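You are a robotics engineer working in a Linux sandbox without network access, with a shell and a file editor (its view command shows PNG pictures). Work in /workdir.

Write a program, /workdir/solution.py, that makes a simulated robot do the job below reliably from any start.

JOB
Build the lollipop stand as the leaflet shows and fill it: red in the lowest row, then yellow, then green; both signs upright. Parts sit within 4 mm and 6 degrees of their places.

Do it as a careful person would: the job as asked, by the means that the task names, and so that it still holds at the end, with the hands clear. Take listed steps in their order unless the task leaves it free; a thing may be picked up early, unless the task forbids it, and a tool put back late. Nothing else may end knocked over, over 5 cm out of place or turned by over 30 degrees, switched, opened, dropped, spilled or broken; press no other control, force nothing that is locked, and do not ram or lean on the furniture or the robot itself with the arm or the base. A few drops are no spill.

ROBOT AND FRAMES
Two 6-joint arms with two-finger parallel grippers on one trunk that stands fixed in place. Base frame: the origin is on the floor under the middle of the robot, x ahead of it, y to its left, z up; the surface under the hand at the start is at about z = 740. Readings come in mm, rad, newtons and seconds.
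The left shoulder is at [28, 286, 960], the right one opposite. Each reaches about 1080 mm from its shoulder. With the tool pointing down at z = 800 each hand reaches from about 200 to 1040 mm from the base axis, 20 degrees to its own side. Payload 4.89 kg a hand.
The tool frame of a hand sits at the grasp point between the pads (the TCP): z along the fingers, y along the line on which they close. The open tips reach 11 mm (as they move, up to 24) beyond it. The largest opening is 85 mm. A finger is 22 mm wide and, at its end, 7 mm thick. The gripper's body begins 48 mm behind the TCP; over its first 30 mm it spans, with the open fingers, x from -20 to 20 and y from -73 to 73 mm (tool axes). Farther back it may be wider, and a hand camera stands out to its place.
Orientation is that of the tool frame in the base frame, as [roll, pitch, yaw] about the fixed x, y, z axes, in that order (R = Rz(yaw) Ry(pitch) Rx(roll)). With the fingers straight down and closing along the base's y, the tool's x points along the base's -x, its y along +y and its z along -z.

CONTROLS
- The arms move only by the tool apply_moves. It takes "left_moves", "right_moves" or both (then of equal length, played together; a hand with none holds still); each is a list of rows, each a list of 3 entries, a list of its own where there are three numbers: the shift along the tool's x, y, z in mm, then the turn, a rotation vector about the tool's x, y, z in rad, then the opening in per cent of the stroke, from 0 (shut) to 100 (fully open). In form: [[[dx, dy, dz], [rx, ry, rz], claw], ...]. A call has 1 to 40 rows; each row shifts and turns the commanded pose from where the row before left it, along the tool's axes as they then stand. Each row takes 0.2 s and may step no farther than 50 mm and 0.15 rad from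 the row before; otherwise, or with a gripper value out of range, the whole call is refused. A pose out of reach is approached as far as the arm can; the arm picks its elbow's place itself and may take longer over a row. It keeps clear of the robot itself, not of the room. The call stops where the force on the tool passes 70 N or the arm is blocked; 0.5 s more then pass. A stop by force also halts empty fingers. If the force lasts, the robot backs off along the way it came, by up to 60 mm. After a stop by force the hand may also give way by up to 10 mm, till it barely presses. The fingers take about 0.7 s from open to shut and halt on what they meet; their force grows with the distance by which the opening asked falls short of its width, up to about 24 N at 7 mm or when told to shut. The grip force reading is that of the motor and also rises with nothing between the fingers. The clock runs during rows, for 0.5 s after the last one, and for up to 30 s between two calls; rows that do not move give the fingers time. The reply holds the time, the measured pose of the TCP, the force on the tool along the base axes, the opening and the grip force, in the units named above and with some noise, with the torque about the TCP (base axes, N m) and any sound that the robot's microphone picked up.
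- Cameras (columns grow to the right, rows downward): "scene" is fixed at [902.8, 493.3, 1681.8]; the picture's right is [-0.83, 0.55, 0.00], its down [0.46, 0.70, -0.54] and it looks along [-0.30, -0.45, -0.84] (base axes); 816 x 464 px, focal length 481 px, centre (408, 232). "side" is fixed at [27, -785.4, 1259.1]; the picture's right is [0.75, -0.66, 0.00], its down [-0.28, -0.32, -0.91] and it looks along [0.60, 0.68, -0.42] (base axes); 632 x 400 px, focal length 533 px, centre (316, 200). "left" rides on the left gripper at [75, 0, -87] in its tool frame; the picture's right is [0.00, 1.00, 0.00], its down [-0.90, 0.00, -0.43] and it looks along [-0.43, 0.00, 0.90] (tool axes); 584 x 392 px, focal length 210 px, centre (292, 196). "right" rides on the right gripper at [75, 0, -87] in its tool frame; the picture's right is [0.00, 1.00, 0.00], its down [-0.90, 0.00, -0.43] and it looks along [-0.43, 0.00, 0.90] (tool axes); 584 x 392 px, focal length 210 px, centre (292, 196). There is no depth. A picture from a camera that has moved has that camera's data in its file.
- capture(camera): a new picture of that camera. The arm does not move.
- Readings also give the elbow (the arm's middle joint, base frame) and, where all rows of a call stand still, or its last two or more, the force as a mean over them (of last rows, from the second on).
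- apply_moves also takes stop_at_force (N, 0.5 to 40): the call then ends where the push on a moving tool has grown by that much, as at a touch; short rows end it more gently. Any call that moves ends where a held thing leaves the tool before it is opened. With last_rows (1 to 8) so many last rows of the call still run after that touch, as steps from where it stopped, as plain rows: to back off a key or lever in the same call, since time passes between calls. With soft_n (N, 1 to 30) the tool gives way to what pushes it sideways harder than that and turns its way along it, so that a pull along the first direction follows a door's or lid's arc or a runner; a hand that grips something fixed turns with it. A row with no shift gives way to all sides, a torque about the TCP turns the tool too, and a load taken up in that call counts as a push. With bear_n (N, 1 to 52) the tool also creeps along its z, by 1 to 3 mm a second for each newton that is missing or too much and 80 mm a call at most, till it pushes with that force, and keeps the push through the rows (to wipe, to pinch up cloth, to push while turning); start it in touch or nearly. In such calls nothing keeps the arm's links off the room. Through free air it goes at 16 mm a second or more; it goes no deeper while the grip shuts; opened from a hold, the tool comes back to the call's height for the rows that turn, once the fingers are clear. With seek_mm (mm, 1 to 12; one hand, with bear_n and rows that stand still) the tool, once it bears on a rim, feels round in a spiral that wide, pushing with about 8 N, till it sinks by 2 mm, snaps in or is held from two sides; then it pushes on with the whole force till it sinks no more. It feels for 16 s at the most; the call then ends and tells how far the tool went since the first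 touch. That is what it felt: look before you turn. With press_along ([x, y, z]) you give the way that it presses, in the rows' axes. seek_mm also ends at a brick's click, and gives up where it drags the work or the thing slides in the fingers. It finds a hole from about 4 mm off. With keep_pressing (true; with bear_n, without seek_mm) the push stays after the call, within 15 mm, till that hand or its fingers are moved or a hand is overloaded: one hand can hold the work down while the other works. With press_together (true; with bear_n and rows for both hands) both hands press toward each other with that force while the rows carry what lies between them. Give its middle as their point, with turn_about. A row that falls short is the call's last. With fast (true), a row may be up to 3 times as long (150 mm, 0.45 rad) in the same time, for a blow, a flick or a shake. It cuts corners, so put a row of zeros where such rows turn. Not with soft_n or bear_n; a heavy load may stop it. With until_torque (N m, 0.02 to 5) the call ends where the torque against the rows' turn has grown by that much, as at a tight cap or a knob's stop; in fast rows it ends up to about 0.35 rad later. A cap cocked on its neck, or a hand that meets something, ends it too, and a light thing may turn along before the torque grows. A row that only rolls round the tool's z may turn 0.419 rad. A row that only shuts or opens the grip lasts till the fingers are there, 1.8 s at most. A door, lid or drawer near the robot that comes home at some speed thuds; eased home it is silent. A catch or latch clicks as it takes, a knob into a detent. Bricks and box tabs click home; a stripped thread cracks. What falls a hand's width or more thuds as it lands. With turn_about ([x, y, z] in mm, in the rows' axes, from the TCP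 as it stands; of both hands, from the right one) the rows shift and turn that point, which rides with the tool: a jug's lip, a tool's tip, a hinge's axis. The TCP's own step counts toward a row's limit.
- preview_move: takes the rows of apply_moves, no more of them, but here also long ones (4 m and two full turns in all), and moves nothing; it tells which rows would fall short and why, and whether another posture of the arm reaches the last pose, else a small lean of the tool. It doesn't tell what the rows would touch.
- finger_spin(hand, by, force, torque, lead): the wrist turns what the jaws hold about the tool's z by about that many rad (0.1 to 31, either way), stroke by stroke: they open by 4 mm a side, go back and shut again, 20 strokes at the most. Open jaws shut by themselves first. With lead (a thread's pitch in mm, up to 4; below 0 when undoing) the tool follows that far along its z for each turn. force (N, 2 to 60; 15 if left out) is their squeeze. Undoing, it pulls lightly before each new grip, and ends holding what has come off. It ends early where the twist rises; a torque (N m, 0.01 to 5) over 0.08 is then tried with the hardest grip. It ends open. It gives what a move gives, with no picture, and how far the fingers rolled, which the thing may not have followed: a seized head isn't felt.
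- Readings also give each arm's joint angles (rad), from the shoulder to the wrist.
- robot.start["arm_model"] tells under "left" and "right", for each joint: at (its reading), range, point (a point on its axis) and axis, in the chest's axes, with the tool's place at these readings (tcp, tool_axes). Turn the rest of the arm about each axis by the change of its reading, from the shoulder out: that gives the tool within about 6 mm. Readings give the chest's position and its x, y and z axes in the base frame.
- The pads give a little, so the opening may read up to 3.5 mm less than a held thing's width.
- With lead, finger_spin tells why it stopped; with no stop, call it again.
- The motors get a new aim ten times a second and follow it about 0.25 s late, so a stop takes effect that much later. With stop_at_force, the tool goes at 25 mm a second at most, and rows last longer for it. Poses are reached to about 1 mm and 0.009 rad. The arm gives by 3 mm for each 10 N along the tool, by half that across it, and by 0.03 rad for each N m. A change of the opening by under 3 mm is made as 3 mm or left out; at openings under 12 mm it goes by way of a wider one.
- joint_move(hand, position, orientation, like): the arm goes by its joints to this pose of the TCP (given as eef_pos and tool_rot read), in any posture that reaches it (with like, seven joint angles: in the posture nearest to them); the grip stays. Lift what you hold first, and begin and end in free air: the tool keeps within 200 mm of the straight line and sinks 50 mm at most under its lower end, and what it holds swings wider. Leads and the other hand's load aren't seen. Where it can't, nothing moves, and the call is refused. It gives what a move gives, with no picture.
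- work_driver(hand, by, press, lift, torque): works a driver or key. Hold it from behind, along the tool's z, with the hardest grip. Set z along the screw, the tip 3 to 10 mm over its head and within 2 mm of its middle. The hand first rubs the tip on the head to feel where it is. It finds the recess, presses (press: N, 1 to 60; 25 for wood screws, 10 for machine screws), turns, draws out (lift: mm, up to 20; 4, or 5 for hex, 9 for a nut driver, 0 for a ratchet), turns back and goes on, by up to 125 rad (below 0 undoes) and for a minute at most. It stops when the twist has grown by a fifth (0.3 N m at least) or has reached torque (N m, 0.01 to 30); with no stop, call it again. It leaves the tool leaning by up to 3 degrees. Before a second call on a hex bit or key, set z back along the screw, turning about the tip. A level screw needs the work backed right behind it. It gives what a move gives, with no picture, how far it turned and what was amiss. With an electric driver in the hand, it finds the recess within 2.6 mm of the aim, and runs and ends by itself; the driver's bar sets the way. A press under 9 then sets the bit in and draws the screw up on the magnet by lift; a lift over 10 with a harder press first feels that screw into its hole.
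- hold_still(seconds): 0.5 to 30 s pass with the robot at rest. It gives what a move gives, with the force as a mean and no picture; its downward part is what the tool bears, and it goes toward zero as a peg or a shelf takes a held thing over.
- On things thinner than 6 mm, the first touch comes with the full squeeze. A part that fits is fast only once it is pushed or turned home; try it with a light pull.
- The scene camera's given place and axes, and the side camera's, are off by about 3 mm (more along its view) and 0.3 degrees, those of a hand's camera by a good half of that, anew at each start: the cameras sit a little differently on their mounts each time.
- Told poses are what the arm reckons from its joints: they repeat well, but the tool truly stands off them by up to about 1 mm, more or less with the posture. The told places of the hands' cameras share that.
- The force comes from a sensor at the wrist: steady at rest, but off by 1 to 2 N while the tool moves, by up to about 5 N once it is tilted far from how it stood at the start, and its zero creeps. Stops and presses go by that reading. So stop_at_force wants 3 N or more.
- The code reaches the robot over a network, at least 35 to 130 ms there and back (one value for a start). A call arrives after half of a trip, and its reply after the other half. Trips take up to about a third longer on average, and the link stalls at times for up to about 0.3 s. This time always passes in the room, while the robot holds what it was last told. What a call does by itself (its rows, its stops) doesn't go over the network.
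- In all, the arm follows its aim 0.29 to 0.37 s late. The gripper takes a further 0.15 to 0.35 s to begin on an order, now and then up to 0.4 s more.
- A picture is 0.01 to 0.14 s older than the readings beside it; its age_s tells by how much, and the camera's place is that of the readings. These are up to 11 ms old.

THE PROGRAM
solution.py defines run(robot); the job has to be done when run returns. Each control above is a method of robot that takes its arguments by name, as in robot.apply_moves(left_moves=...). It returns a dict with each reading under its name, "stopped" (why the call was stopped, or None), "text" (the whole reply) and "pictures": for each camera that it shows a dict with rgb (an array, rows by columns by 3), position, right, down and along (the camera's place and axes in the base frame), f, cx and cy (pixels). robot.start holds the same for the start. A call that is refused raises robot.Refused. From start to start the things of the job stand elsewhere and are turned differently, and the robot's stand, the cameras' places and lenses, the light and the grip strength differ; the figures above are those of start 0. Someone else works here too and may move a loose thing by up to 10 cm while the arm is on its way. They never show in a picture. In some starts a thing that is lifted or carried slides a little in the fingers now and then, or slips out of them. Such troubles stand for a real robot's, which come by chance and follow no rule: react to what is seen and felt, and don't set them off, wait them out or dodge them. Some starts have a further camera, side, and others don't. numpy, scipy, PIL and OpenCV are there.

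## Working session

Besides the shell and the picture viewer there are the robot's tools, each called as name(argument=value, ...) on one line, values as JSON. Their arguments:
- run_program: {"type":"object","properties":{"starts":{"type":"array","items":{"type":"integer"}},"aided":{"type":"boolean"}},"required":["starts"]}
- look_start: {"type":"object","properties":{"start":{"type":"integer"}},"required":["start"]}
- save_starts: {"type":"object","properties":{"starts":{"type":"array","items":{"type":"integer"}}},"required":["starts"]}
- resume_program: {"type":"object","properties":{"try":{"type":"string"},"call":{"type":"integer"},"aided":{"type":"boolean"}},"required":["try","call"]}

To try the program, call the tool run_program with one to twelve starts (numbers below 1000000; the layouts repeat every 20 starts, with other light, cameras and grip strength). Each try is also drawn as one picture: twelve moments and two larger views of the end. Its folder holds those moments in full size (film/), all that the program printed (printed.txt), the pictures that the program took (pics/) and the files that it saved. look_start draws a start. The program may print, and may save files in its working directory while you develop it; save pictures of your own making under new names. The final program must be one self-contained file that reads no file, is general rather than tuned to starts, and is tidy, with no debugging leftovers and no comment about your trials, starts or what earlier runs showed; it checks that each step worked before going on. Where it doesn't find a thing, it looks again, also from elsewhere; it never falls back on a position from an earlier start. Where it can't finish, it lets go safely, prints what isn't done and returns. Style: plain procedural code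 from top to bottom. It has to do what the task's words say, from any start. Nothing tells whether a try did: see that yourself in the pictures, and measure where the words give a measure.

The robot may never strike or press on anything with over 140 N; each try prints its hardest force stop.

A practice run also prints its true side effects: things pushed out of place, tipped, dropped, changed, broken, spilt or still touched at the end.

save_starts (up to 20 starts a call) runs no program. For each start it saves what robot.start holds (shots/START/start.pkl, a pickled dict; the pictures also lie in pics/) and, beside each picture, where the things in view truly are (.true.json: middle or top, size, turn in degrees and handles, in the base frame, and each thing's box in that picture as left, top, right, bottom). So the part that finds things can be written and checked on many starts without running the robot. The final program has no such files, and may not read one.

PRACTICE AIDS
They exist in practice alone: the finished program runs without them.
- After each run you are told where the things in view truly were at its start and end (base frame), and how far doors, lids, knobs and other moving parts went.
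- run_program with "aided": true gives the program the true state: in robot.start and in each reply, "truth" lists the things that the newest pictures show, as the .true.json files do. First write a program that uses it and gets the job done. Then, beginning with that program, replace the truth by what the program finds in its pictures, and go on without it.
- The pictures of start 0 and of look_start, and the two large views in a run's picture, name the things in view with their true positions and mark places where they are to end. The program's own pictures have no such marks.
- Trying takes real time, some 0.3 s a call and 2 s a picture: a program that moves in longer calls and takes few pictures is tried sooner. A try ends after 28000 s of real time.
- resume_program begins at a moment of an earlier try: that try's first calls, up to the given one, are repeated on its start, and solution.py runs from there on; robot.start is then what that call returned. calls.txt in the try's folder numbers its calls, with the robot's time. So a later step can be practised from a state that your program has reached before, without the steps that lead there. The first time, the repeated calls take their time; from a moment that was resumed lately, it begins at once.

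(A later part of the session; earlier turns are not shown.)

```bash
cd /workdir && cat p5.py | sed -n 1,420p
```

```text
# ---------------------------------------------------------------- choosing a grasp
# A grasp is (cost, the tool's frame in the thing's frame, opening before it, width held).

STAND_OFF = 70.0
RISE = {"cheek": 50, "plate": 50, "rail": 50, "sign": 68, "green": 45, "yellow": 45, "red": 45}
MOUTH = {"cheek": 12, "plate": 12, "rail": 13, "sign": 30}
# For dragging a part: how wide the fingers stand, and where they press.
PRESS = {"cheek": (45, [(-28, 0, 42), (0, 0, 20)]), "plate": (40, [(0, 0, 21)]),
         "rail": (85, [(x, 0, 12) for x in (0, 60, -60)]), "sign": (85, [(x, 0, 47) for x in (0, 55, -55)])}


def face_grasps(kind):
    """Grasps from above on a part's faces; deep ones near its centre of mass cost least."""
    width, middle, heights, offsets, openings = {
        "cheek": (6, -21, (54, 58, 62, 66, 70), (0,), (20, 15)), "plate": (4, 0, (25, 30), (0, 18, -18), (20, 14)),
        "rail": (24, 0, (12.5, 16, 20), (0, 20, -20, 46, -46), (40, 32)), "sign": (4, 0, (48, 56, 64, 72, 76, 80), (0,), (20, 14)),
    }[kind]
    return [(0.25 * (z - heights[0]) + 0.06 * abs(offset) + 0.04 * abs(tilt) + 0.15 * (openings[0] - opening),
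             shift(middle + offset, 0, z) @ turn("z", flip) @ turn("y", tilt) @ DOWN @ shift(z=-14), opening, width)
            for z in heights for offset in offsets for tilt in (0, 15, -15, 25, -25, 45, -45) for flip in (0, 180) for opening in openings]


def rim_grasps(kind, tilts):
    """Grasps on a flat part's faces from anywhere around its rim, tilted from above by any of some angles."""
    (x0, _, _), (x1, half, z1) = np.min(SHAPES[kind], (0, 1)), np.max(SHAPES[kind], (0, 1))
    spots = [(x, 0, z) for x in np.linspace(x0 + 11, x1 - 11, int(x1 / 14)) for z in np.linspace(14, z1 - 14, int(z1 / 19))]
    spots = [spot for spot in spots if any((spot >= piece[0]).all() and (spot <= piece[7]).all() for piece in SHAPES[kind])]
    centre = np.mean(spots, 0)
    grasps = [(7 + 0.07 * np.linalg.norm(spot - centre) + 0.01 * abs(tilt), shift(*spot) @ turn("z", flip) @ turn("y", tilt) @ DOWN @ shift(z=-14), 20, 2 * half)
              for spot in spots for tilt in tilts for flip in (0, 180)]
    rooms = nearness(placed(np.array([grasp[1] for grasp in grasps]), hand_solids(20)), boxed(SHAPES[kind]))
    return [grasp for grasp, room in zip(grasps, rooms) if room > 4]


def edge_grasps(kind, slants):
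    """Grasps on the side edges of a part that lies on its face, with the hand slanted toward the part's top."""
    spans = {"cheek": ((0, -41, 82, 62), (2, -62, 125, 20)), "plate": ((0, 0, 33, 80),)}.get(kind, ())
    grasps = []
    for (cost, x, z, width), face, slant, flip, depth in itertools.product(spans, (1, -1), slants, (90, -90), (6, 0.5)):
        G = turn("x", face * (slant - 90)) @ turn("z", flip) @ DOWN
        corner = min(carry(G, [(a, 0, tip_reach(width)) for a in (-11, 11)]), key=lambda point: face * point[1] - 0.01 * point[2])
        grasps.append((6 + cost + 0.05 * abs(slant) - 0.2 * depth, shift(*([x, -face * depth, z] - corner)) @ G, min(width + 12, 85), width))
    return grasps


def by_edges(way):
    return abs(way["grasp"][0, 1]) > 0.9 and kind_of(way["name"]) in PAINT


def ball_grasps(name):
    """Grasps on a lollipop's ball from all around above it."""
    T = things[name]
    upright = inverse(T) @ shift(*T[:3, 3]) @ turn("z", heading(things["base"][:3, 0]))
    leans = [(0, 0), *itertools.product((12, 24, 36, 48), range(0, 360, 30))]
    tools = [(lean, upright @ turn("z", toward) @ turn("y", lean) @ turn("z", roll - toward) @ DOWN) for lean, toward in leans for roll in range(0, 360, 15)]
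    return [(0.02 * lean + 0.4 * (depth - 16) + 0.15 * (40 - opening), tool @ shift(z=-depth), opening, 25)
            for lean, tool in tools for depth in (16, 20, 22.5) for opening in (40, 31)]


def placing_grasps(name):
    """Grasps from which a thing can be put in its place; a lollipop's are on the ball, slanted from its stick."""
    kind = kind_of(name)
    if kind not in COLOURS:
        reach = {"cheek": 60, "sign": 100}.get(kind) if name in fallen else None
        return face_grasps(kind) + edge_grasps(kind, (20, 32, 45)) + (rim_grasps(kind, range(-reach, reach + 1, 20)) if reach else [])
    grasps = [(0.06 * abs(slant - 43) + 2.0 * bool(flip) + 0.15 * (40 - opening),
               turn("z", roll) @ turn("y", -slant) @ shift(3, 0, -16) @ turn("z", flip), opening, 25)
              for slant in (31, 41, 51, 61) for roll in range(0, 360, 15) for flip in (0, 180) for opening in (40, 33)]
    if on_stand(things[name]):
        grasps += [(cost + 4, G, *sizes) for cost, G, *sizes in ball_grasps(name) if G[2, 2] > 0.5]
    return grasps


def moving_grasps(name):
    """All grasps by which a thing can be taken as it lies."""
    kind = kind_of(name)
    if kind in PAINT:
        return edge_grasps(kind, (0, 20, -20, 40, -40)) + rim_grasps(kind, range(-180, 180, 20))
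    if kind == "rail":
        return [(0.03 * abs(x) + 0.04 * abs(tilt) + 0.15 * (40 - opening), turned(name, "x", rail_roll(name)) @ shift(x, 0, 17)
                 @ turn("z", flip) @ turn("y", tilt) @ DOWN @ shift(z=-24), opening, 24.5)
                for x in range(-75, 76, 15) for tilt in (0, 20, -20) for flip in (0, 180) for opening in (40, 32)]
    on_stick = [(1.5 + 0.05 * (along - 38) + 0.15 * (20 - opening),
                 shift(z=along) @ turn("z", roll) @ turn("y", -slant) @ shift(z=-21) @ turn("z", flip), opening, 4)
                for along in (38, 50, 60) for slant in (81, 100) for roll in range(-30, 31, 15) for flip in (0, 180) for opening in (20, 13)]
    centred = ball_grasps(name)
    return centred + on_stick + [(cost + 5, G @ shift(x), opening, width) for cost, G, opening, width in centred if opening < 35 for x in (-6.5, 6.5)]


def rail_roll(name):
    """The quarter turns about its length that a rail lacks to be upright."""
    return max((0, 90, -90, 180), key=lambda roll: (things[name] @ turn("x", roll))[2, 2])


def on_stand(T):
    """Whether a frame's origin is over the base."""
    return (np.abs(carry(inverse(things["base"]), T[:3, 3])[:2]) < SHAPES["base"][0][7, :2]).all()


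def lodged(T):
    """Whether a lollipop's stick is lodged in the block."""
    slack = 15 if T[2, 2] < -0.6 else -4
    return (np.abs(carry(inverse(things["block"]) @ T, (0, 0, STICK))) < SHAPES["block"][0][7] + [slack, slack, -4]).all()


def way_out(side, name, T, grasp, obstacles):
    """The moves that free a thing: straight up, but a lollipop on the stand or in the block is first drawn out along its stick."""
    def room(pull):
        path = line(T, shift(*(-pull * T[:3, 2])) @ T, 6)
        path = path[1:] + line(path[-1], shift(z=110) @ path[-1], 6)
        return min(clearance(side, np.array(path) @ grasp, 25, obstacles, load_of(name, grasp)).min(), 1) - 0.02 * pull

    if kind_of(name) not in COLOURS or not (on_stand(T) or lodged(T)):
        return [shift(z=RISE[kind_of(name)])]
    drawn = shift(*(-max((45,) if lodged(T) else (0, 15, 30, 45, 60), key=room) * T[:3, 2]))
    return [drawn, shift(z=110) @ drawn]


def release_opening(width):
    return float(np.clip(width + 8, 14, 85))


def room_at(side, poses, opening, width, obstacles, own=()):
    """The least clearance of a hand that comes to each pose open and leaves it upward shut, or the other way round."""
    poses = np.array(poses)
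    room = np.where(clearance(side, poses, width, table_top) > 0.3, 99.0, -99.0)
    steps = [(poses @ shift(z=-back), opening, obstacles + list(own)) for back in (0, 12, 25, 45, STAND_OFF)]
    for moved, gap, solids in steps + [(shift(z=up) @ poses, width, obstacles) for up in (0, 25, 68)]:
        room[room > 0] = np.minimum(room[room > 0], clearance(side, moved[room > 0], gap, solids))
    return room


def rated_grasps(name, grasps, sides, world):
    """The grasps that are free, as (merit, side, grasp), the best first."""
    T, rated = world[name], []
    for side, sizes in itertools.product(sides, {grasp[2:] for grasp in grasps}):
        group = [grasp for grasp in grasps if grasp[2:] == sizes and (T @ grasp[1])[2, 2] < (0.2 if name == "sign" else -0.35)]
        if group:
            rooms = room_at(side, [T @ grasp[1] for grasp in group], *sizes, surroundings(side, name, world), solids_of(name, T))
            for room, grasp in zip(rooms, group):
                if room > 1:
                    tool = T @ grasp[1]
                    failures = sum(sum(apart(tool, snag)) < 25 for snag in snags)
                    rated.append((min(room, 7) - grasp[0] - 3 * abs(tool[2, 1]) - 0.5 * sides.index(side) - 3 * failures, side, grasp))
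    return sorted(rated, key=lambda entry: -entry[0])


def plan(name, grasps, targets, sides=None, world=None, rated=None):
    """The best way to bring a thing to one of the targets, or None."""
    world, best = world or things, None
    rise = shift(z=RISE[kind_of(name)])
    for merit, side, (_, G, opening, width) in (rated or rated_grasps(name, grasps, sides or by_reach(world[name][:3, 3]), world))[:200 if name in fallen else 60]:
        if best and merit <= best["merit"]:
            break
        obstacles, ends = surroundings(side, name, world), [target @ G for target in targets]
        rooms = room_at(side, ends, release_opening(width), width, obstacles)
        merits = np.where(rooms > 1.5, merit - np.maximum(4 - rooms, 0) - np.linspace(0, 2, len(targets)) * (kind_of(name) in ("cheek", *COLOURS)), -99)
        out = way_out(side, name, world[name], G, obstacles)
        for k in np.argsort(-merits)[:3]:
            if rooms[k] < 1.5 or best and merits[k] <= best["merit"]:
                break
            if route(side, out[-1] @ world[name] @ G, rise @ ends[k], width, table_top + obstacles, load_of(name, G)):
                best = {"name": name, "side": side, "grasp": G, "opening": opening, "width": width, "out": out,
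                        "target": targets[k], "merit": merits[k]}
    return best


def best_plan(names, targets):
    plans = [plan(name, placing_grasps(name), targets) for name in names]
    return max((way for way in plans if way), key=lambda way: way["merit"], default=None)


def spare_places(name, world, tipping):
    """Free places where a thing could be laid on the table, the nearest first.

    A rail that is not upright is set on its edge, so that it tips a quarter turn toward upright;
    a flat part that is held by its faces is set on its edge, so that it tips over flat.
    """
    kind, margin = kind_of(name), 100 if tipping else 45
    if kind in COLOURS:
        rests, yaws = [pointing((0, 0, BALL), (np.sqrt(STICK ** 2 - (BALL - STICK_RADIUS) ** 2), 0, STICK_RADIUS - BALL))], (0, 40, -40, 80, -80)
    else:
        rolls = ((30, -30, 150, -150) if tipping else (90, -90)) if kind in PAINT else (52 * np.sign(rail_roll(name)) - rail_roll(name),)
        rests, yaws = [turn("x", roll) @ shift(*-middle_of(name)) for roll in rolls], range(0, 360, 30)
        rests = [shift(z=-np.min(pieces_of(name, rest), (0, 1))[2]) @ rest for rest in rests]
    spots = itertools.product(np.arange(420, things["leaflet"][0, 3] - 90, 40), np.arange(things["block"][1, 3] - 200, 400, 40))
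    places = np.array([lying(x, y, yaw) @ rest for x, y in spots for yaw in yaws for rest in rests])
    places = places[nearness(placed(places, solids_of(name, np.eye(4))), surroundings("left", name, {**things, **world}), 120) > margin]
    far = np.linalg.norm(places[:, :3, 3] - things[name][:3, 3], axis=1)
    return places[np.argsort(far + np.random.default_rng(len(snags)).uniform(0, 150, len(far)))]


def aside_plan(name, targets, world):
    """A way to lay a thing down where, in a world, it can be taken to one of the targets; or None."""
    kind, ways = kind_of(name), []
    rated = rated_grasps(name, moving_grasps(name), by_reach(things[name][:3, 3]), things)
    tipping = bool(rated) and kind in PAINT and rated[0][2][3] < 10
    for place in spare_places(name, world, tipping)[:60] if rated else ():
        later = {"merit": 7} if kind == "rail" or tipping else plan(name, placing_grasps(name), targets, world={**world, name: place})
        rolls = range(0, 360, 10) if kind in COLOURS else (0,)
        way = later and plan(name, None, [shift(z=1) @ place @ turn("z", roll) for roll in rolls], rated=rated[:20 + len(ways) * 10])
        if way:
            ways.append((way["merit"] + later["merit"], way))
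            if len(ways) > 7 or later["merit"] > 6 and way["merit"] > rated[0][0] - 2:
                break
    return max(ways, key=lambda entry: entry[0], default=(0, None))[1]


# ---------------------------------------------------------------- taking and putting down

def last_look(robot, side, name):
    """Makes sure from the stand-off that a rail or a lollipop still lies where it was seen."""
    if kind_of(name) in COLOURS:
        T, wrapper, stick = fit_lollipop([take_picture(robot, side)], kind_of(name), things[name], (3, 3, 0, 1.5, 0))
        LOG("pre", round(wrapper, 2), round(stick, 2), six(inverse(things[name]) @ T), off(name, T))  # dbg
        if wrapper < 0.7 or apart(T, things[name])[0] > 7:
            raise Setback("it is not where it was seen")
        things[name] = T
    elif kind_of(name) == "rail" and things[name][2, 2] > 0.9:
        if fit_dots([take_picture(robot, side)], RAIL_HOLES, things[name], "blue", 6, 2 * FLAT, 5)[1] < 2:
            raise Setback("it is not where it was seen")


def hold_down(robot, side, pose):
    """Sets the shut fingers on the block and leaves them pressing there."""
    hand = hands[side]
    go(robot, side, shift(z=25) @ pose, 0)
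    hand.update(width=0.0, engaged=True)
    if lower(robot, side, shift(z=-20) @ pose) < 3:
        raise Setback("the block is not where it was seen")
    slide(robot, side, shift(z=-4) @ hand["pose"], 0.4)


def take(robot, way):
    """Goes to a thing, grips it and lifts it clear."""
    side, name = way["side"], way["name"]
    LOG("way", side, name, round(way["merit"], 1), six(way["grasp"]), way["opening"], things[name][:3, 3])  # dbg
    hand = hands[side]
    snags.append(things[name] @ way["grasp"])
    go(robot, side, snags[-1] @ shift(z=-STAND_OFF), way["opening"])
    last_look(robot, side, name)
    goal = things[name] @ way["grasp"]
    hand.update(width=way["width"], engaged=True)
    stop = slide(robot, side, goal @ shift(z=-45), stop_at_force=8) or slide(robot, side, goal, 8, stop_at_force=8)
    if stop and apart(hand["pose"], goal)[0] > 4:
        raise Setback("the fingers met something on their way")
    if "hold" in way:
        hold_down(robot, OTHER[side], way["hold"])
    if by_edges(way):
        advance = tip_reach(way["width"]) - tip_reach(way["opening"])
        lower(robot, side, shift(z=-5 - advance) @ goal, 4, 1)
        slide(robot, side, hand["pose"] @ shift(z=-advance - 0.3))
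    if abs(grip(robot, side, 0) - way["width"]) > 2.5:
        raise Setback("the fingers did not close on it")
    snags.pop()
    grasp = way["grasp"] @ shift(*(carry(inverse(goal), hand["pose"][:3, 3]) * [1, 0, 1]))
    hand.update(holds=name, grasp=grasp, taken_from=things[name])
    if name in racked:
        racked.remove(name)
    for pose in np.array(way["out"]) @ hand["pose"]:
        if all(slide(robot, side, pose, 8) for _ in range(3 if "hold" in way else 1)):
            raise Setback("it did not come free")


def bring(robot, side, target):
    """Carries the held thing to a place above a target."""
    go(robot, side, shift(z=RISE[kind_of(hands[side]["holds"])]) @ target @ hands[side]["grasp"])


def lower(robot, side, goal, force=6, step=3):
    """Goes down to a pose, or until something is touched; returns the height that is left."""
    slide(robot, side, goal, step, stop_at_force=force)
    return hands[side]["pose"][2, 3] - goal[2, 3]


def let_go(robot, side):
    """Opens the fingers and draws the hand back."""
    hand = hands[side]
    hand.update(holds=None, engaged=False)
    grip(robot, side, release_opening(max(hand["width"], hand["gap"] - 2)))
    slide(robot, side, hand["pose"] @ shift(z=-STAND_OFF), 12)


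def put_down(robot, side, target):
    bring(robot, side, target)
    lower(robot, side, shift(z=-2) @ target @ hands[side]["grasp"], 4)
    let_go(robot, side)


def move_aside(robot, names, targets, world):
    """Lays one of the things down anew, so that it can be taken to one of the targets; returns its name, or None."""
    way = next(filter(None, (aside_plan(name, targets, world) for name in names)), None)
    if way:
        take(robot, way)
        put_down(robot, way["side"], way["target"])
        if kind_of(way["name"]) in COLOURS:
            things[way["name"]] = pointing(way["target"][:3, 3] - UP, way["target"][:3, 2])
    return way and way["name"]


def drag_path(name):
    """Shifts by which a thing can slide to open table; the sign goes on until its top juts over the table's edge.

    What leans or lies on something is only drawn off it, without a turn.
    """
    T, edge = things[name], corners_of(table_top[0])[0, 1]
    corners = np.vstack(pieces_of(name, T))
    own = lying(*carry(T, middle_of(name))[:2], heading(T[:3, 2] + 0.1 * T[:3, 1]))
    flat = kind_of(name) not in PAINT or corners[:, 2].max() < TABLE + 14
    local = carry(inverse(own), corners)
    footprint = boxed([carry(own, box(*np.ravel([local.min(0)[:2], local.max(0)[:2]], "F"), -300, 300))])
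    x, y, yaw = np.meshgrid(np.arange(max(275, things["block"][0, 3] - 440), things["leaflet"][0, 3] + 150, 25), edge + np.arange(-8, 1150, 25),
                            np.arange(0, 360, 10) if flat else [heading(own[:3, 0])], indexing="ij")
    cells = np.array([lying(*cell) for cell in zip(x.flat, y.flat, yaw.flat)])
    obstacles = [s for other, at in things.items() if other != name for s in solids_of(other, at)]
    room = nearness(placed(cells @ inverse(own), footprint), obstacles).reshape(x.shape)
    cramped = np.hypot(x - SHOULDER[0], np.abs(y) + SHOULDER[1]) < 290
    tolls = (0.06 * (30 - np.maximum(room, 0))) ** 4 + 3 * np.maximum(-room, 0) + 5 * (y < edge + 60) + 50 * cramped + 1e4 * ((y < edge) | (x == x.min()))
    if not flat:
        goals = (room > 29) & (y > edge + 120) & (np.hypot(x - own[0, 3], y - own[1, 3]) > 70)
    elif name == "sign":
        goals = (y > edge) & (y < edge + 20) & (yaw == 270) & (x > 380) & (x < things["block"][0, 3] - 120)
    else:
        room = nearness(placed(cells[::36], [solid(np.eye(4), (0, 0, 200))]), obstacles, 300).reshape(x.shape[:2] + (1,))
        goals = (room > np.linalg.norm(np.ptp(SHAPES[kind_of(name)], axis=(0, 1))) / 2 + 45) & (y > edge + 120) & (x > 400)
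        goals &= np.hypot(x - own[0, 3], y - own[1, 3]) > 60
    steps = np.array([step for step in itertools.product((-1, 0, 1), repeat=3) if any(step[:2])])
    lengths, costs = np.linalg.norm(steps, axis=1), np.where(goals, 0, 1e6)
    for _ in range(80):
        costs = np.minimum(costs, np.min([np.roll(costs, step, (0, 1, 2)) + length for step, length in zip(steps, lengths)], 0) + tolls)
    swing = (yaw - heading(own[:3, 0]) + 180) % 360 - 180
    path = [np.unravel_index(np.argmin(np.hypot(x - own[0, 3], y - own[1, 3]) + np.abs(swing) + 1e4 * (y < edge)), x.shape)]
    while 0 < costs[path[-1]] < 1e6:
        near = (path[-1] + steps) % x.shape
        path.append(tuple(near[np.argmin(costs[tuple(near.T)] + lengths)]))
    return [cells.reshape(x.shape + (4, 4))[cell] @ inverse(own) for cell in path[1:] or path]


def drag(robot, name):
    """Presses the finger tips on a thing and slides it some way along its path."""
    T, path = things[name], [np.eye(4)] + drag_path(name)[:16]
    top = np.max(pieces_of(name, T), (0, 1))[2]
    wide, spots = PRESS.get(kind_of(name), (0, [(0, 0, 0)]))
    options = []
    for side, spot, lean, (opening, yaw) in itertools.product(SIDES, spots, (0, 20, -20, 38, -38), [(wide, 90), (wide, 270)] + [(0, yaw) for yaw in range(0, 360, 45)]):
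        x, y, z = carry(T, spot)
        start = lying(x, y, heading(T[:3, 0]) + yaw, min(z + 12, top) + 4 * abs(lean) / 20) @ turn("y", lean) @ DOWN @ shift(z=-tip_reach(opening))
        poses = np.array([shift(z=top - z + 25) @ start] + [step @ start for step in path])
        good = clearance(side, poses, opening, surroundings(side, name)) > 2
        good[1:] &= np.abs(np.diff(posture(side, poses)[0], axis=0)).max(1) < 30
        count = np.argmin(np.append(good, False))
        merit = min(count, 8) + 0.1 * count + 4 * (opening == wide) - 0.1 * spots.index(spot) - 0.03 * abs(lean) - 99 * (count < 3)
        options.append((merit, side, opening, poses[:count]))
    merit, side, opening, poses = max(options, key=lambda option: option[0])
    LOG("drag", name, side, opening, len(poses), len(path), six(path[len(poses) - 2] @ T @ shift(*middle_of(name))))  # dbg
    if merit < 0:
        raise Setback("no grasp is free")
    hand = hands[side]
    go(robot, side, poses[0], opening)
    height = lower(robot, side, shift(z=-25) @ poses[1], 4) - 25
    stroke = [poses[1]] * 6 + [pose for A, B in zip(poses[1:], poses[2:]) for pose in line(A, B, 12 if top < TABLE + 14 else 5)]
    drive(robot, side, [shift(z=height) @ pose for pose in stroke], bear_n=7, press_along=(-hand["pose"][2, :3]).tolist())
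    things[name] = path[len(poses) - 2] @ T
    if slide(robot, side, shift(z=60) @ hand["pose"], 12):
        slide(robot, side, shift(z=45) @ hand["pose"], 12)


def make_ready(robot, name, targets):
    """Lays a thing down anew or drags it, so that it becomes easier to bring to one of the targets."""
    if not move_aside(robot, [name], targets, things):
        drag(robot, name)
    find_again(robot, kind_of(name), 0)


def recover(robot):
    """After a setback: puts back what a hand still holds, and frees the hands."""
    for side, hand in hands.items():
        try:
            if hand["holds"]:
                slide(robot, side, shift(z=25) @ hand["pose"], 8, stop_at_force=15)
                put_down(robot, side, hand["taken_from"])
        except Setback as trouble:
            print(f"It could not be put back: {trouble}")
            if hand["holds"]:
                lower(robot, side, shift(z=TABLE - hand["pose"][2, 3]) @ hand["pose"])
        if hand["engaged"]:
            let_go(robot, side)
        if not route(side, hand["pose"], REST[side], hand["gap"], table_top + surroundings(side)):
            slide(robot, side, shift(z=50) @ hand["pose"], 12, stop_at_force=8)


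def find_again(robot, kind, attempt):
    """Looks over the whole table for the base and for the loose things."""
    views = survey(robot, attempt)
    find_base(views)
    find_block(views)
    find_rack(views)
    if kind in COLOURS:
        views += check_holes(robot)
    fallen.clear()
    if not find_rails(views) and kind == "rail":
        find_fallen(robot, next(f"rail {n}" for n in (1, 2, 3) if f"rail {n}" not in things), views)
    for name in [name for name in IN_RACK if kind_of(name) == kind and name not in seats][:1]:
        find_fallen(robot, name, views)
    for colour in COLOURS:
        if not find_lollipops(robot, views, colour) and colour == kind:
            views += look(robot, SIDES[attempt % 2], carry(things["base"], 30 * UP), range(15 * attempt, 360, 60), 50, 300)
            find_lollipops(robot, views, colour)


# ---------------------------------------------------------------- building the stand

def measure(robot, side, name):
    """Looks at a part from several sides and notes where it really is."""
    middle, along = carry(things[name], middle_of(name)), heading(things[name][:3, 0])
    if kind_of(name) == "rail":
        views = look(robot, side, middle, (along + 90, along - 90), 22, 200)
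    else:
        views = look(robot, side, middle, along + np.array([55, 125, 235, 305]), 38, 240)
```

```bash
cd /workdir && cat p5.py | sed -n 420,790p
```

```text
        views = look(robot, side, middle, along + np.array([55, 125, 235, 305]), 38, 240)
    T, seen = fit_part(views, name)
    if not seen:
        raise Setback("it is not where it should be")
    things[name] = T
    return views


def check_base(views):
    """Notes the base's place as the pictures show it."""
    base, share = fit_base(views)
    if share < 0.45:
        raise Setback("the base is not where it was")
    set_base(base)


def see_held(robot, side):
    """Sees with both hands' cameras how a flat part lies in the fingers, and where the base is."""
    hand, name = hands[side], hands[side]["holds"]
    middle, along = carry(things[name], middle_of(name)), heading(things[name][:3, 0])
    views = look(robot, OTHER[side], middle, along + np.array([50, 90, 130, 230, 270, 310]), 52, 300)
    go(robot, OTHER[side], REST[OTHER[side]], 85)
    views = [without(view, [corners_of(body) for body in arm_solids(side, hand["pose"], hand["gap"])], 1) for view in views]
    views.append(take_picture(robot, side))
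    pivots = np.array([shift(z=-sag) @ hand["pose"] @ shift(z=12) @ turn("y", angle) @ shift(z=-12) @ inverse(hand["grasp"])
                       for angle in range(-69, 70, 3) for sag in range(-4, 31, 2)])
    things[name] = pivots[np.argmax(cover_scores(past_things(views, name), kind_of(name), pivots, 300))]
    held, play = inverse(hand["pose"]) @ things[name], 1.0 * (hand["width"] > 10)
    sights = [(uncovered(view, name), pieces_of(name, held), PAINT[kind_of(name)]) for view in views]
    tool, share, _ = fit_outline(sights, hand["pose"], (4, 1, 4, play, 3, play), WIDE)
    LOG("peer", len(views), round(share, 2), six(hand["grasp"] @ held), six(hand["grasp"] @ inverse(hand["pose"]) @ tool @ held), off(name, tool @ held))  # dbg
    if share < 0.5:
        raise Setback("it is not seen in the fingers")
    hand["grasp"] = inverse(tool @ held) @ hand["pose"]
    check_base(views)


def see_held_rail(robot, side):
    """Sees how a rail lies in the fingers."""
    hand, view = hands[side], take_picture(robot, side)
    held, rings = fit_dots([view], RAIL_HOLES, view["tool"] @ inverse(hand["grasp"]), "blue", 6, (4, 0.3, 5, 0.2, 3, 0.3), 10)
    LOG("held", rings, six(hand["grasp"] @ inverse(view["tool"]) @ held), off("rail", held))  # dbg
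    hand["grasp"] = inverse(held) @ view["tool"]


def across_cheeks(seat):
    """A seat that spans the cheeks, moved to where the cheeks really stand."""
    points = [carry(seats[name], carry(inverse(nominal), seat[:3, 3] + [0, nominal[1, 3], 0]))
              for name, nominal in zip(sorted((n for n in seats if kind_of(n) == "cheek"), key=lambda n: seats[n][1, 3]), SEATS["cheek"])]
    return lying(*np.mean(points, 0)[:2], heading(points[1] - points[0]), seat[2, 3])


def sits(name, seat):
    """Whether a part is in a seat on the base; all but the cheeks may face either way."""
    middle, flips = shift(*middle_of(name)), (0,) if kind_of(name) == "cheek" else (0, 180)
    errors = [apart(things[name] @ middle, things["base"] @ seat @ turn("z", flip) @ middle) for flip in flips]
    return any(distance < 3.3 and angle < (4 if name == "plate" else 2.5) for distance, angle in errors)


def feel_in(robot, side, seat, tries):
    """Lowers the held part into its seat, at small offsets where it does not go straight in; returns whether it went in."""
    hand, kind = hands[side], kind_of(hands[side]["holds"])
    mouth, weight = MOUTH[kind], 1.1 if kind == "cheek" else 0.7
    offsets = itertools.product((0, -1.2, 1.2, -2.4, 2.4), (0, 1.1, -1.1, 2.2, -2.2), (0, 1, -1) if hand["width"] > 30 else (0,))
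    offsets = sorted(offsets, key=lambda offset: np.linalg.norm(np.multiply(offset, (1, weight, 1.3))))
    over = things["base"] @ seat @ hand["grasp"]
    slide(robot, side, shift(z=RISE[kind] - 3) @ over)
    if slide(robot, side, shift(z=mouth + 8) @ over, 2, stop_at_force=4):
        tries = 0
    for offset in offsets[:tries]:
        goal = things["base"] @ seat @ lying(*offset, 0) @ hand["grasp"]
        slide(robot, side, shift(z=max(mouth + 3, hand["pose"][2, 3] - goal[2, 3] - 3 * (not any(offset)))) @ goal)
        left = lower(robot, side, shift(z=-3) @ goal, 4, 1) - 3
        LOG("left", offset, round(left, 1), (inverse(things["base"] @ seat) @ things[hand["holds"]])[:2, 3])  # dbg
        for _ in range(2):
            if 3 < left < mouth - 1:
                left = lower(robot, side, shift(z=-3 - left) @ hand["pose"], 4, 1) - 3
                LOG("left", "(more)", round(left, 1), (inverse(things["base"] @ seat) @ things[hand["holds"]])[:2, 3])  # dbg
        if left < (3 if kind == "rail" else 8):
            return True
        slide(robot, side, shift(z=3) @ hand["pose"])
    slide(robot, side, shift(z=RISE[kind]) @ over, 8)
    return False


def insert_part(robot, way):
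    """Brings the held part to its seat and lets go of it there."""
    side, kind, seat = way["side"], kind_of(way["name"]), inverse(things["base"]) @ way["target"]
    askew = hands[side]["taken_from"][2, 2] < 0.98 or abs(way["grasp"][0, 3]) > 45
    for attempt in range(int(askew), 3):
        bring(robot, side, things["base"] @ seat)
        if kind == "rail":
            see_held_rail(robot, side)
        elif attempt:
            see_held(robot, side)
            bring(robot, side, things["base"] @ seat)
        else:
            check_base([take_picture(robot, side)])
        if feel_in(robot, side, seat, (7, 15, 25)[attempt]):
            return let_go(robot, side)
    snags.append(hands[side]["taken_from"] @ way["grasp"])
    raise Setback("it does not go in")


def targets_in(seat, name):
    """How a part may be put in a seat. A cheek that has fallen over may go in facing back, to be taken anew from there."""
    flips = (0,) if kind_of(name) == "cheek" and things[name][2, 2] > 0.9 else (0, 180)
    return [things["base"] @ seat @ turn("z", flip) for flip in flips]


def fit_in(robot, kind, seat):
    """One attempt at putting a loose part of a kind in a seat."""
    name = next((name for name in loose(kind) if sits(name, seat)), None)
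    if name is None:
        for _ in range(12):
            names = [name for name in loose(kind) if name in fallen] or sorted(loose(kind))[:1 if kind == "cheek" else 3]
            way = names and best_plan([name for name in names if kind != "rail" or rail_roll(name) == 0], targets_in(seat, names[0]))
            if way or not names:
                break
            make_ready(robot, names[0], targets_in(seat, names[0]))
        if not way:
            raise Setback("no grasp is free")
        name, side = way["name"], way["side"]
        check_base(look(robot, side, carry(things["base"], seat[:3, 3] * [0, 0, 0.5]), heading(things["base"][:3, 0]) + np.array([0, 120, 240]), 20, 280))
        measure(robot, side, name)
        way = plan(name, placing_grasps(name), targets_in(seat, name), [side])
        if way is None:
            raise Setback("no grasp is free")
        take(robot, way)
        insert_part(robot, way)
        things[name] = way["target"]
    else:
        side = by_reach(things[name][:3, 3])[0]
    check_base(measure(robot, side, name))
    LOG("sits", six(inverse(things["base"] @ seat) @ things[name]))  # dbg
    if not sits(name, seat):
        raise Setback("it does not sit right")
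    seats[name] = inverse(things["base"]) @ things[name]


# ---------------------------------------------------------------- filling the stand

def hole_seats():
    """For the lollipop of each hole, by its name: how it stands on the base. The top row comes first."""
    rails = [seat if seat[1, 0] > 0 else seat @ turn("z", 180) for name, seat in seats.items() if kind_of(name) == "rail"]
    return {f"{colour} lollipop {n + 1}": shift(*carry(rail, hole + UP * (STICK - HOLE_DEPTH))) @ turn("z", 180) @ DOWN
            for colour, rail in zip(COLOURS, sorted(rails or SEATS["rail"], key=lambda seat: -seat[2, 3])) for n, hole in enumerate(RAIL_HOLES)}


def stances(hole_name):
    """How a lollipop may be held over its hole: best from the front of the stand."""
    return [things["base"] @ hole_seats()[hole_name] @ turn("z", swing) for swing in sorted(range(-165, 181, 15), key=abs)]


def block_hold(side, name, grasp):
    """Where the other hand can hold the block down while this one pulls a lollipop out of it; or None."""
    tool, spots = things[name] @ grasp, carry(things["block"], list(itertools.product((-35, 0, 35), (-55, 0, 55), [32])))
    stations = [tool] + [step @ tool for step in way_out(side, name, things[name], grasp, table_top)]
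    obstacles = table_top + [s for other, T in things.items() if other != "block" for s in solids_of(other, T)]
    obstacles += [s for T in stations for s in arm_solids(side, T, 40)]
    leans = np.array([turn("z", toward) @ turn("y", lean) @ turn("z", roll) @ DOWN @ shift(z=-tip_reach(0))
                      for toward in range(0, 360, 30) for lean in (25, 45) for roll in (0, 90, 180, 270)])
    poses = np.vstack([shift(*spot) @ leans for spot in spots])
    rooms = np.min([clearance(OTHER[side], poses @ shift(z=-back), 0, obstacles) for back in (0, STAND_OFF)], 0)
    merits = np.where(rooms > 15, rooms - 0.15 * np.repeat(np.linalg.norm(spots - things[name][:3, 3], axis=1), len(leans)), -99)
    return next((poses[k] for k in np.argsort(-merits)[:5] if rooms[k] > 15
                 and route(OTHER[side], REST[OTHER[side]], shift(z=25) @ poses[k], 0, obstacles)), None)


def pull_from_block(robot):
    """Pulls each lodged lollipop out of the block, which the other hand holds down, and lays it on the table."""
    for _ in range(6):
        name = next((name for colour in COLOURS for name in loose(colour) if lodged(things[name])), None)
        if name is None:
            return
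        rated = rated_grasps(name, placing_grasps(name) if things[name][2, 2] < -0.6 else moving_grasps(name), SIDES, things)
        rated = list(itertools.islice((entry for entry in rated[:400] if block_hold(entry[1], name, entry[2][1]) is not None), 12))
        places = spare_places(name, things, False)[:60] if rated else ()
        ways = (plan(name, None, [shift(z=1) @ place @ turn("z", roll) for roll in range(0, 360, 10)], rated=rated) for place in places)
        way = next(filter(None, ways), None)
        if way is None:
            raise Setback("no grasp is free")
        side, holder = way["side"], hands[OTHER[way["side"]]]
        take(robot, dict(way, hold=block_hold(side, name, way["grasp"])))
        slide(robot, OTHER[side], shift(z=25) @ holder["pose"], 8)
        holder["engaged"] = False
        put_down(robot, side, way["target"])
        find_again(robot, None, 0)
    raise Setback("one does not come out of the block")


def clear_site(robot):
    """Moves away the lollipops that the stand, once built, would hem in."""
    for colour in COLOURS:
        built = {f"cheek seat {n}": seat for n, seat in enumerate(SEATS["cheek"])} | {f"rail seat {n}": seat for n, seat in enumerate(SEATS["rail"])}
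        built |= {name: seat for name, seat in hole_seats().items() if COLOURS.index(kind_of(name)) < COLOURS.index(colour)}
        for name in loose(colour):
            later = {other: T for other, T in things.items() if kind_of(other) not in ("cheek", "rail")}
            later |= {other: things["base"] @ seat for other, seat in built.items()}
            if np.linalg.norm(things[name][:3, 3] - things["base"][:3, 3]) < 260:
                grasps = placing_grasps(name) + moving_grasps(name)
                now, then = (max([entry[0] for entry in rated_grasps(name, grasps, SIDES, world)], default=-20) for world in (things, later))
                LOG("site", name, things[name][:3, 3], round(now, 1), round(then, 1))  # dbg
                if then < min(4, now - 1):
                    move_aside(robot, [name], stances(colour + " lollipop 2"), later)


def stands(T, hole):
    return np.linalg.norm(T[:2, 3] - hole[:2, 3]) < 12 and abs(T[2, 3] - hole[2, 3]) < 5


def check_holes(robot):
    """Looks at the rows and notes in which holes a lollipop stands; returns the pictures."""
    middle, front = carry(things["base"], (0, 0, 120)), heading(-things["base"][:3, 0])
    views = look(robot, by_reach(middle)[0], middle, front + np.array([-60, 0, 60]), 35, 220)
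    for name, seat in hole_seats().items():
        T, wrapper, stick = fit_lollipop(views, kind_of(name), things["base"] @ seat, (3, 3, 3, 0, 0))
        LOG("hole", name, round(wrapper, 2), round(stick, 2), six(inverse(things["base"] @ seat) @ T), off(name, T))  # dbg
        if wrapper > 0.6 and stands(T, things["base"] @ seat):
            things[name], seats[name] = T, inverse(things["base"]) @ T
        elif name in seats:
            del things[name], seats[name]
    return views


def see_held_lollipop(robot, side):
    """Sees how a lollipop lies in the fingers."""
    hand, view = hands[side], take_picture(robot, side)
    colour, swings = kind_of(hand["holds"]), np.array(list(itertools.product(range(-20, 21, 2), repeat=2)))
    frames = np.array([view["tool"] @ inverse(hand["grasp"]) @ turn("x", a) @ turn("y", b) for a, b in swings])
    scores = stick_scores([view], colour, frames[0, :3, 3], frames[:, :3, 2]) - 0.01 * np.linalg.norm(swings, axis=1)
    held, wrapper, stick = fit_across_sight(view, colour, frames[np.argmax(scores)], 6)
    LOG("held", round(wrapper, 2), round(stick, 2), swings[np.argmax(scores)], six(hand["grasp"] @ inverse(view["tool"]) @ held), off(colour, held))  # dbg
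    if wrapper < 0.7:
        raise Setback("it is not seen in the fingers")
    if stick > 0.5:
        hand["grasp"] = inverse(held) @ view["tool"]


def see_stick_and_holes(robot, side):
    """Notes from over a hole how the held lollipop's stick has swung, and where the rings of the holes are."""
    hand, view = hands[side], take_picture(robot, side)
    held = fit_stick_sideways(view, kind_of(hand["holds"]), view["tool"] @ inverse(hand["grasp"]))
    LOG("swing", six(hand["grasp"] @ inverse(view["tool"]) @ held), off(hand["holds"], held))  # dbg
    hand["grasp"] = inverse(held) @ view["tool"]
    dots = np.vstack([carry(seats[name], RAIL_HOLES) for name in seats if kind_of(name) == "rail"])
    hiding = others(*(name for name in things if kind_of(name) not in COLOURS))
    base, rings = fit_dots([without(view, hiding, 1)], dots, things["base"], "blue", 6, 2 * FLAT)
    LOG("rings", rings, six(inverse(things["base"]) @ base))  # dbg
    if rings:
        set_base(base)
    else:
        check_base([view])


def plant(robot, way):
    """Stands the held lollipop in its hole; it lets go only once the stick has touched the hole's bottom."""
    side, hand, seat = way["side"], hands[way["side"]], inverse(things["base"]) @ way["target"]
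    offsets = [(0, 0)] + [(radius, angle) for radius, step in ((2.2, 90), (4.2, 60), (6.5, 180)) for angle in range(0, 360, step)]
    see_held_lollipop(robot, side)
    bring(robot, side, way["target"])
    for tries in (5, len(offsets)):
        slide(robot, side, shift(z=HOLE_DEPTH + 11) @ things["base"] @ seat @ hand["grasp"], 4, stop_at_force=5)
        see_stick_and_holes(robot, side)
        for radius, angle in offsets[:tries]:
            goal = things["base"] @ seat @ turn("z", angle) @ shift(radius) @ turn("z", -angle) @ hand["grasp"]
            slide(robot, side, shift(z=HOLE_DEPTH + 7) @ goal)
            left = lower(robot, side, shift(z=-7) @ goal, 6, 2) - 7
            LOG("left", radius, angle, round(left, 1))  # dbg
            if left < -5:
                slide(robot, side, shift(z=HOLE_DEPTH + 11) @ goal, 8)
                break
            if left < 7:
                let_go(robot, side)
                things[way["name"]] = things["base"] @ seat
                return
            slide(robot, side, shift(z=10) @ hand["pose"])
    raise Setback("the stick does not find the hole")


def fill_hole(robot, hole_name):
    """One attempt at standing a loose lollipop in a hole, unless one is there; one that has fallen on the stand goes first."""
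    if hole_name in seats:
        return
    colour = kind_of(hole_name)
    names = [name for name in loose(colour) if on_stand(things[name])] or loose(colour)
    if not names:
        raise Setback("no loose one is to be seen")
    way = best_plan(names, stances(hole_name))
    if way is None or way["merit"] < 1.5 and not snags:
        if move_aside(robot, [way["name"]] if way else names, stances(hole_name), things) or way is None:
            way = best_plan(loose(colour), stances(hole_name))
    if way is None:
        if not on_stand(things[names[0]]):
            drag(robot, names[0])
        raise Setback("no grasp is free")
    take(robot, way)
    plant(robot, way)
    T, wrapper, stick = fit_across_sight(take_picture(robot, way["side"]), colour, things[way["name"]], 0)
    LOG("stands", round(wrapper, 2), round(stick, 2), six(inverse(things[way["name"]]) @ T), off(colour, T))  # dbg
    if wrapper < 0.55 or not stands(T, things[way["name"]]):
        raise Setback("it does not stand in its hole")
    del things[way["name"]]
    things[hole_name], seats[hole_name] = T, inverse(things["base"]) @ T


# ---------------------------------------------------------------- the job

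def persist(robot, what, kind, step, *arguments):
    """Does a step; after a setback it frees the hands, looks again and tries anew."""
    LOG("=====", what)  # dbg
    snags.clear()
    for attempt in range(12):
        try:
            if attempt:
                find_again(robot, kind, attempt)
            return step(robot, *arguments)
        except Setback as trouble:
            print(f"{what}: {trouble}")
            LOG("!!!!!", what, trouble)  # dbg
            recover(robot)
    raise Setback(what)


def fill_rows(robot):
    """Fills the empty holes until a look at the rows shows a lollipop in each."""
    for _ in range(3):
        for name in hole_seats():
            persist(robot, name, kind_of(name), fill_hole, name)
        persist(robot, "the check of the rows", None, check_holes)
        if all(name in seats for name in hole_seats()):
            return
    raise Setback("filling the rows")


def run(robot):
    for side in SIDES:
        hands[side] = {"opening": 85.0, "holds": None, "engaged": False, "width": 0.0}
    note(robot.start)
    for side, hand in hands.items():
        hand["mount"] = inverse(hand["pose"]) @ camera_frame(robot.start["pictures"][side])
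    try:
        for attempt in range(4):
            try:
                learn_table(robot, attempt)
                break
            except Setback as trouble:
                print(f"looking over the table: {trouble}")
                recover(robot)
        else:
            raise Setback("finding the parts")
        persist(robot, "freeing the lollipops", None, pull_from_block)
        persist(robot, "clearing the site", None, clear_site)
        for seat in SEATS["cheek"]:
            persist(robot, "a cheek", "cheek", fit_in, "cheek", seat)
        persist(robot, "the price plate", "plate", fit_in, "plate", SEATS["plate"][0])
        for seat in SEATS["rail"]:
            persist(robot, "a rail", "rail", fit_in, "rail", across_cheeks(seat))
        fill_rows(robot)
        persist(robot, "the sign", "sign", fit_in, "sign", across_cheeks(SEATS["sign"][0]))
        fill_rows(robot)
        print("The stand is built and filled.")
    except Setback as trouble:
        print(f"Not done: {trouble}, and the steps after it.")
    for side in SIDES:
        try:
            go(robot, side, REST[side], 85)
        except Setback as trouble:
            print(f"The {side} arm is not at rest: {trouble}")
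```

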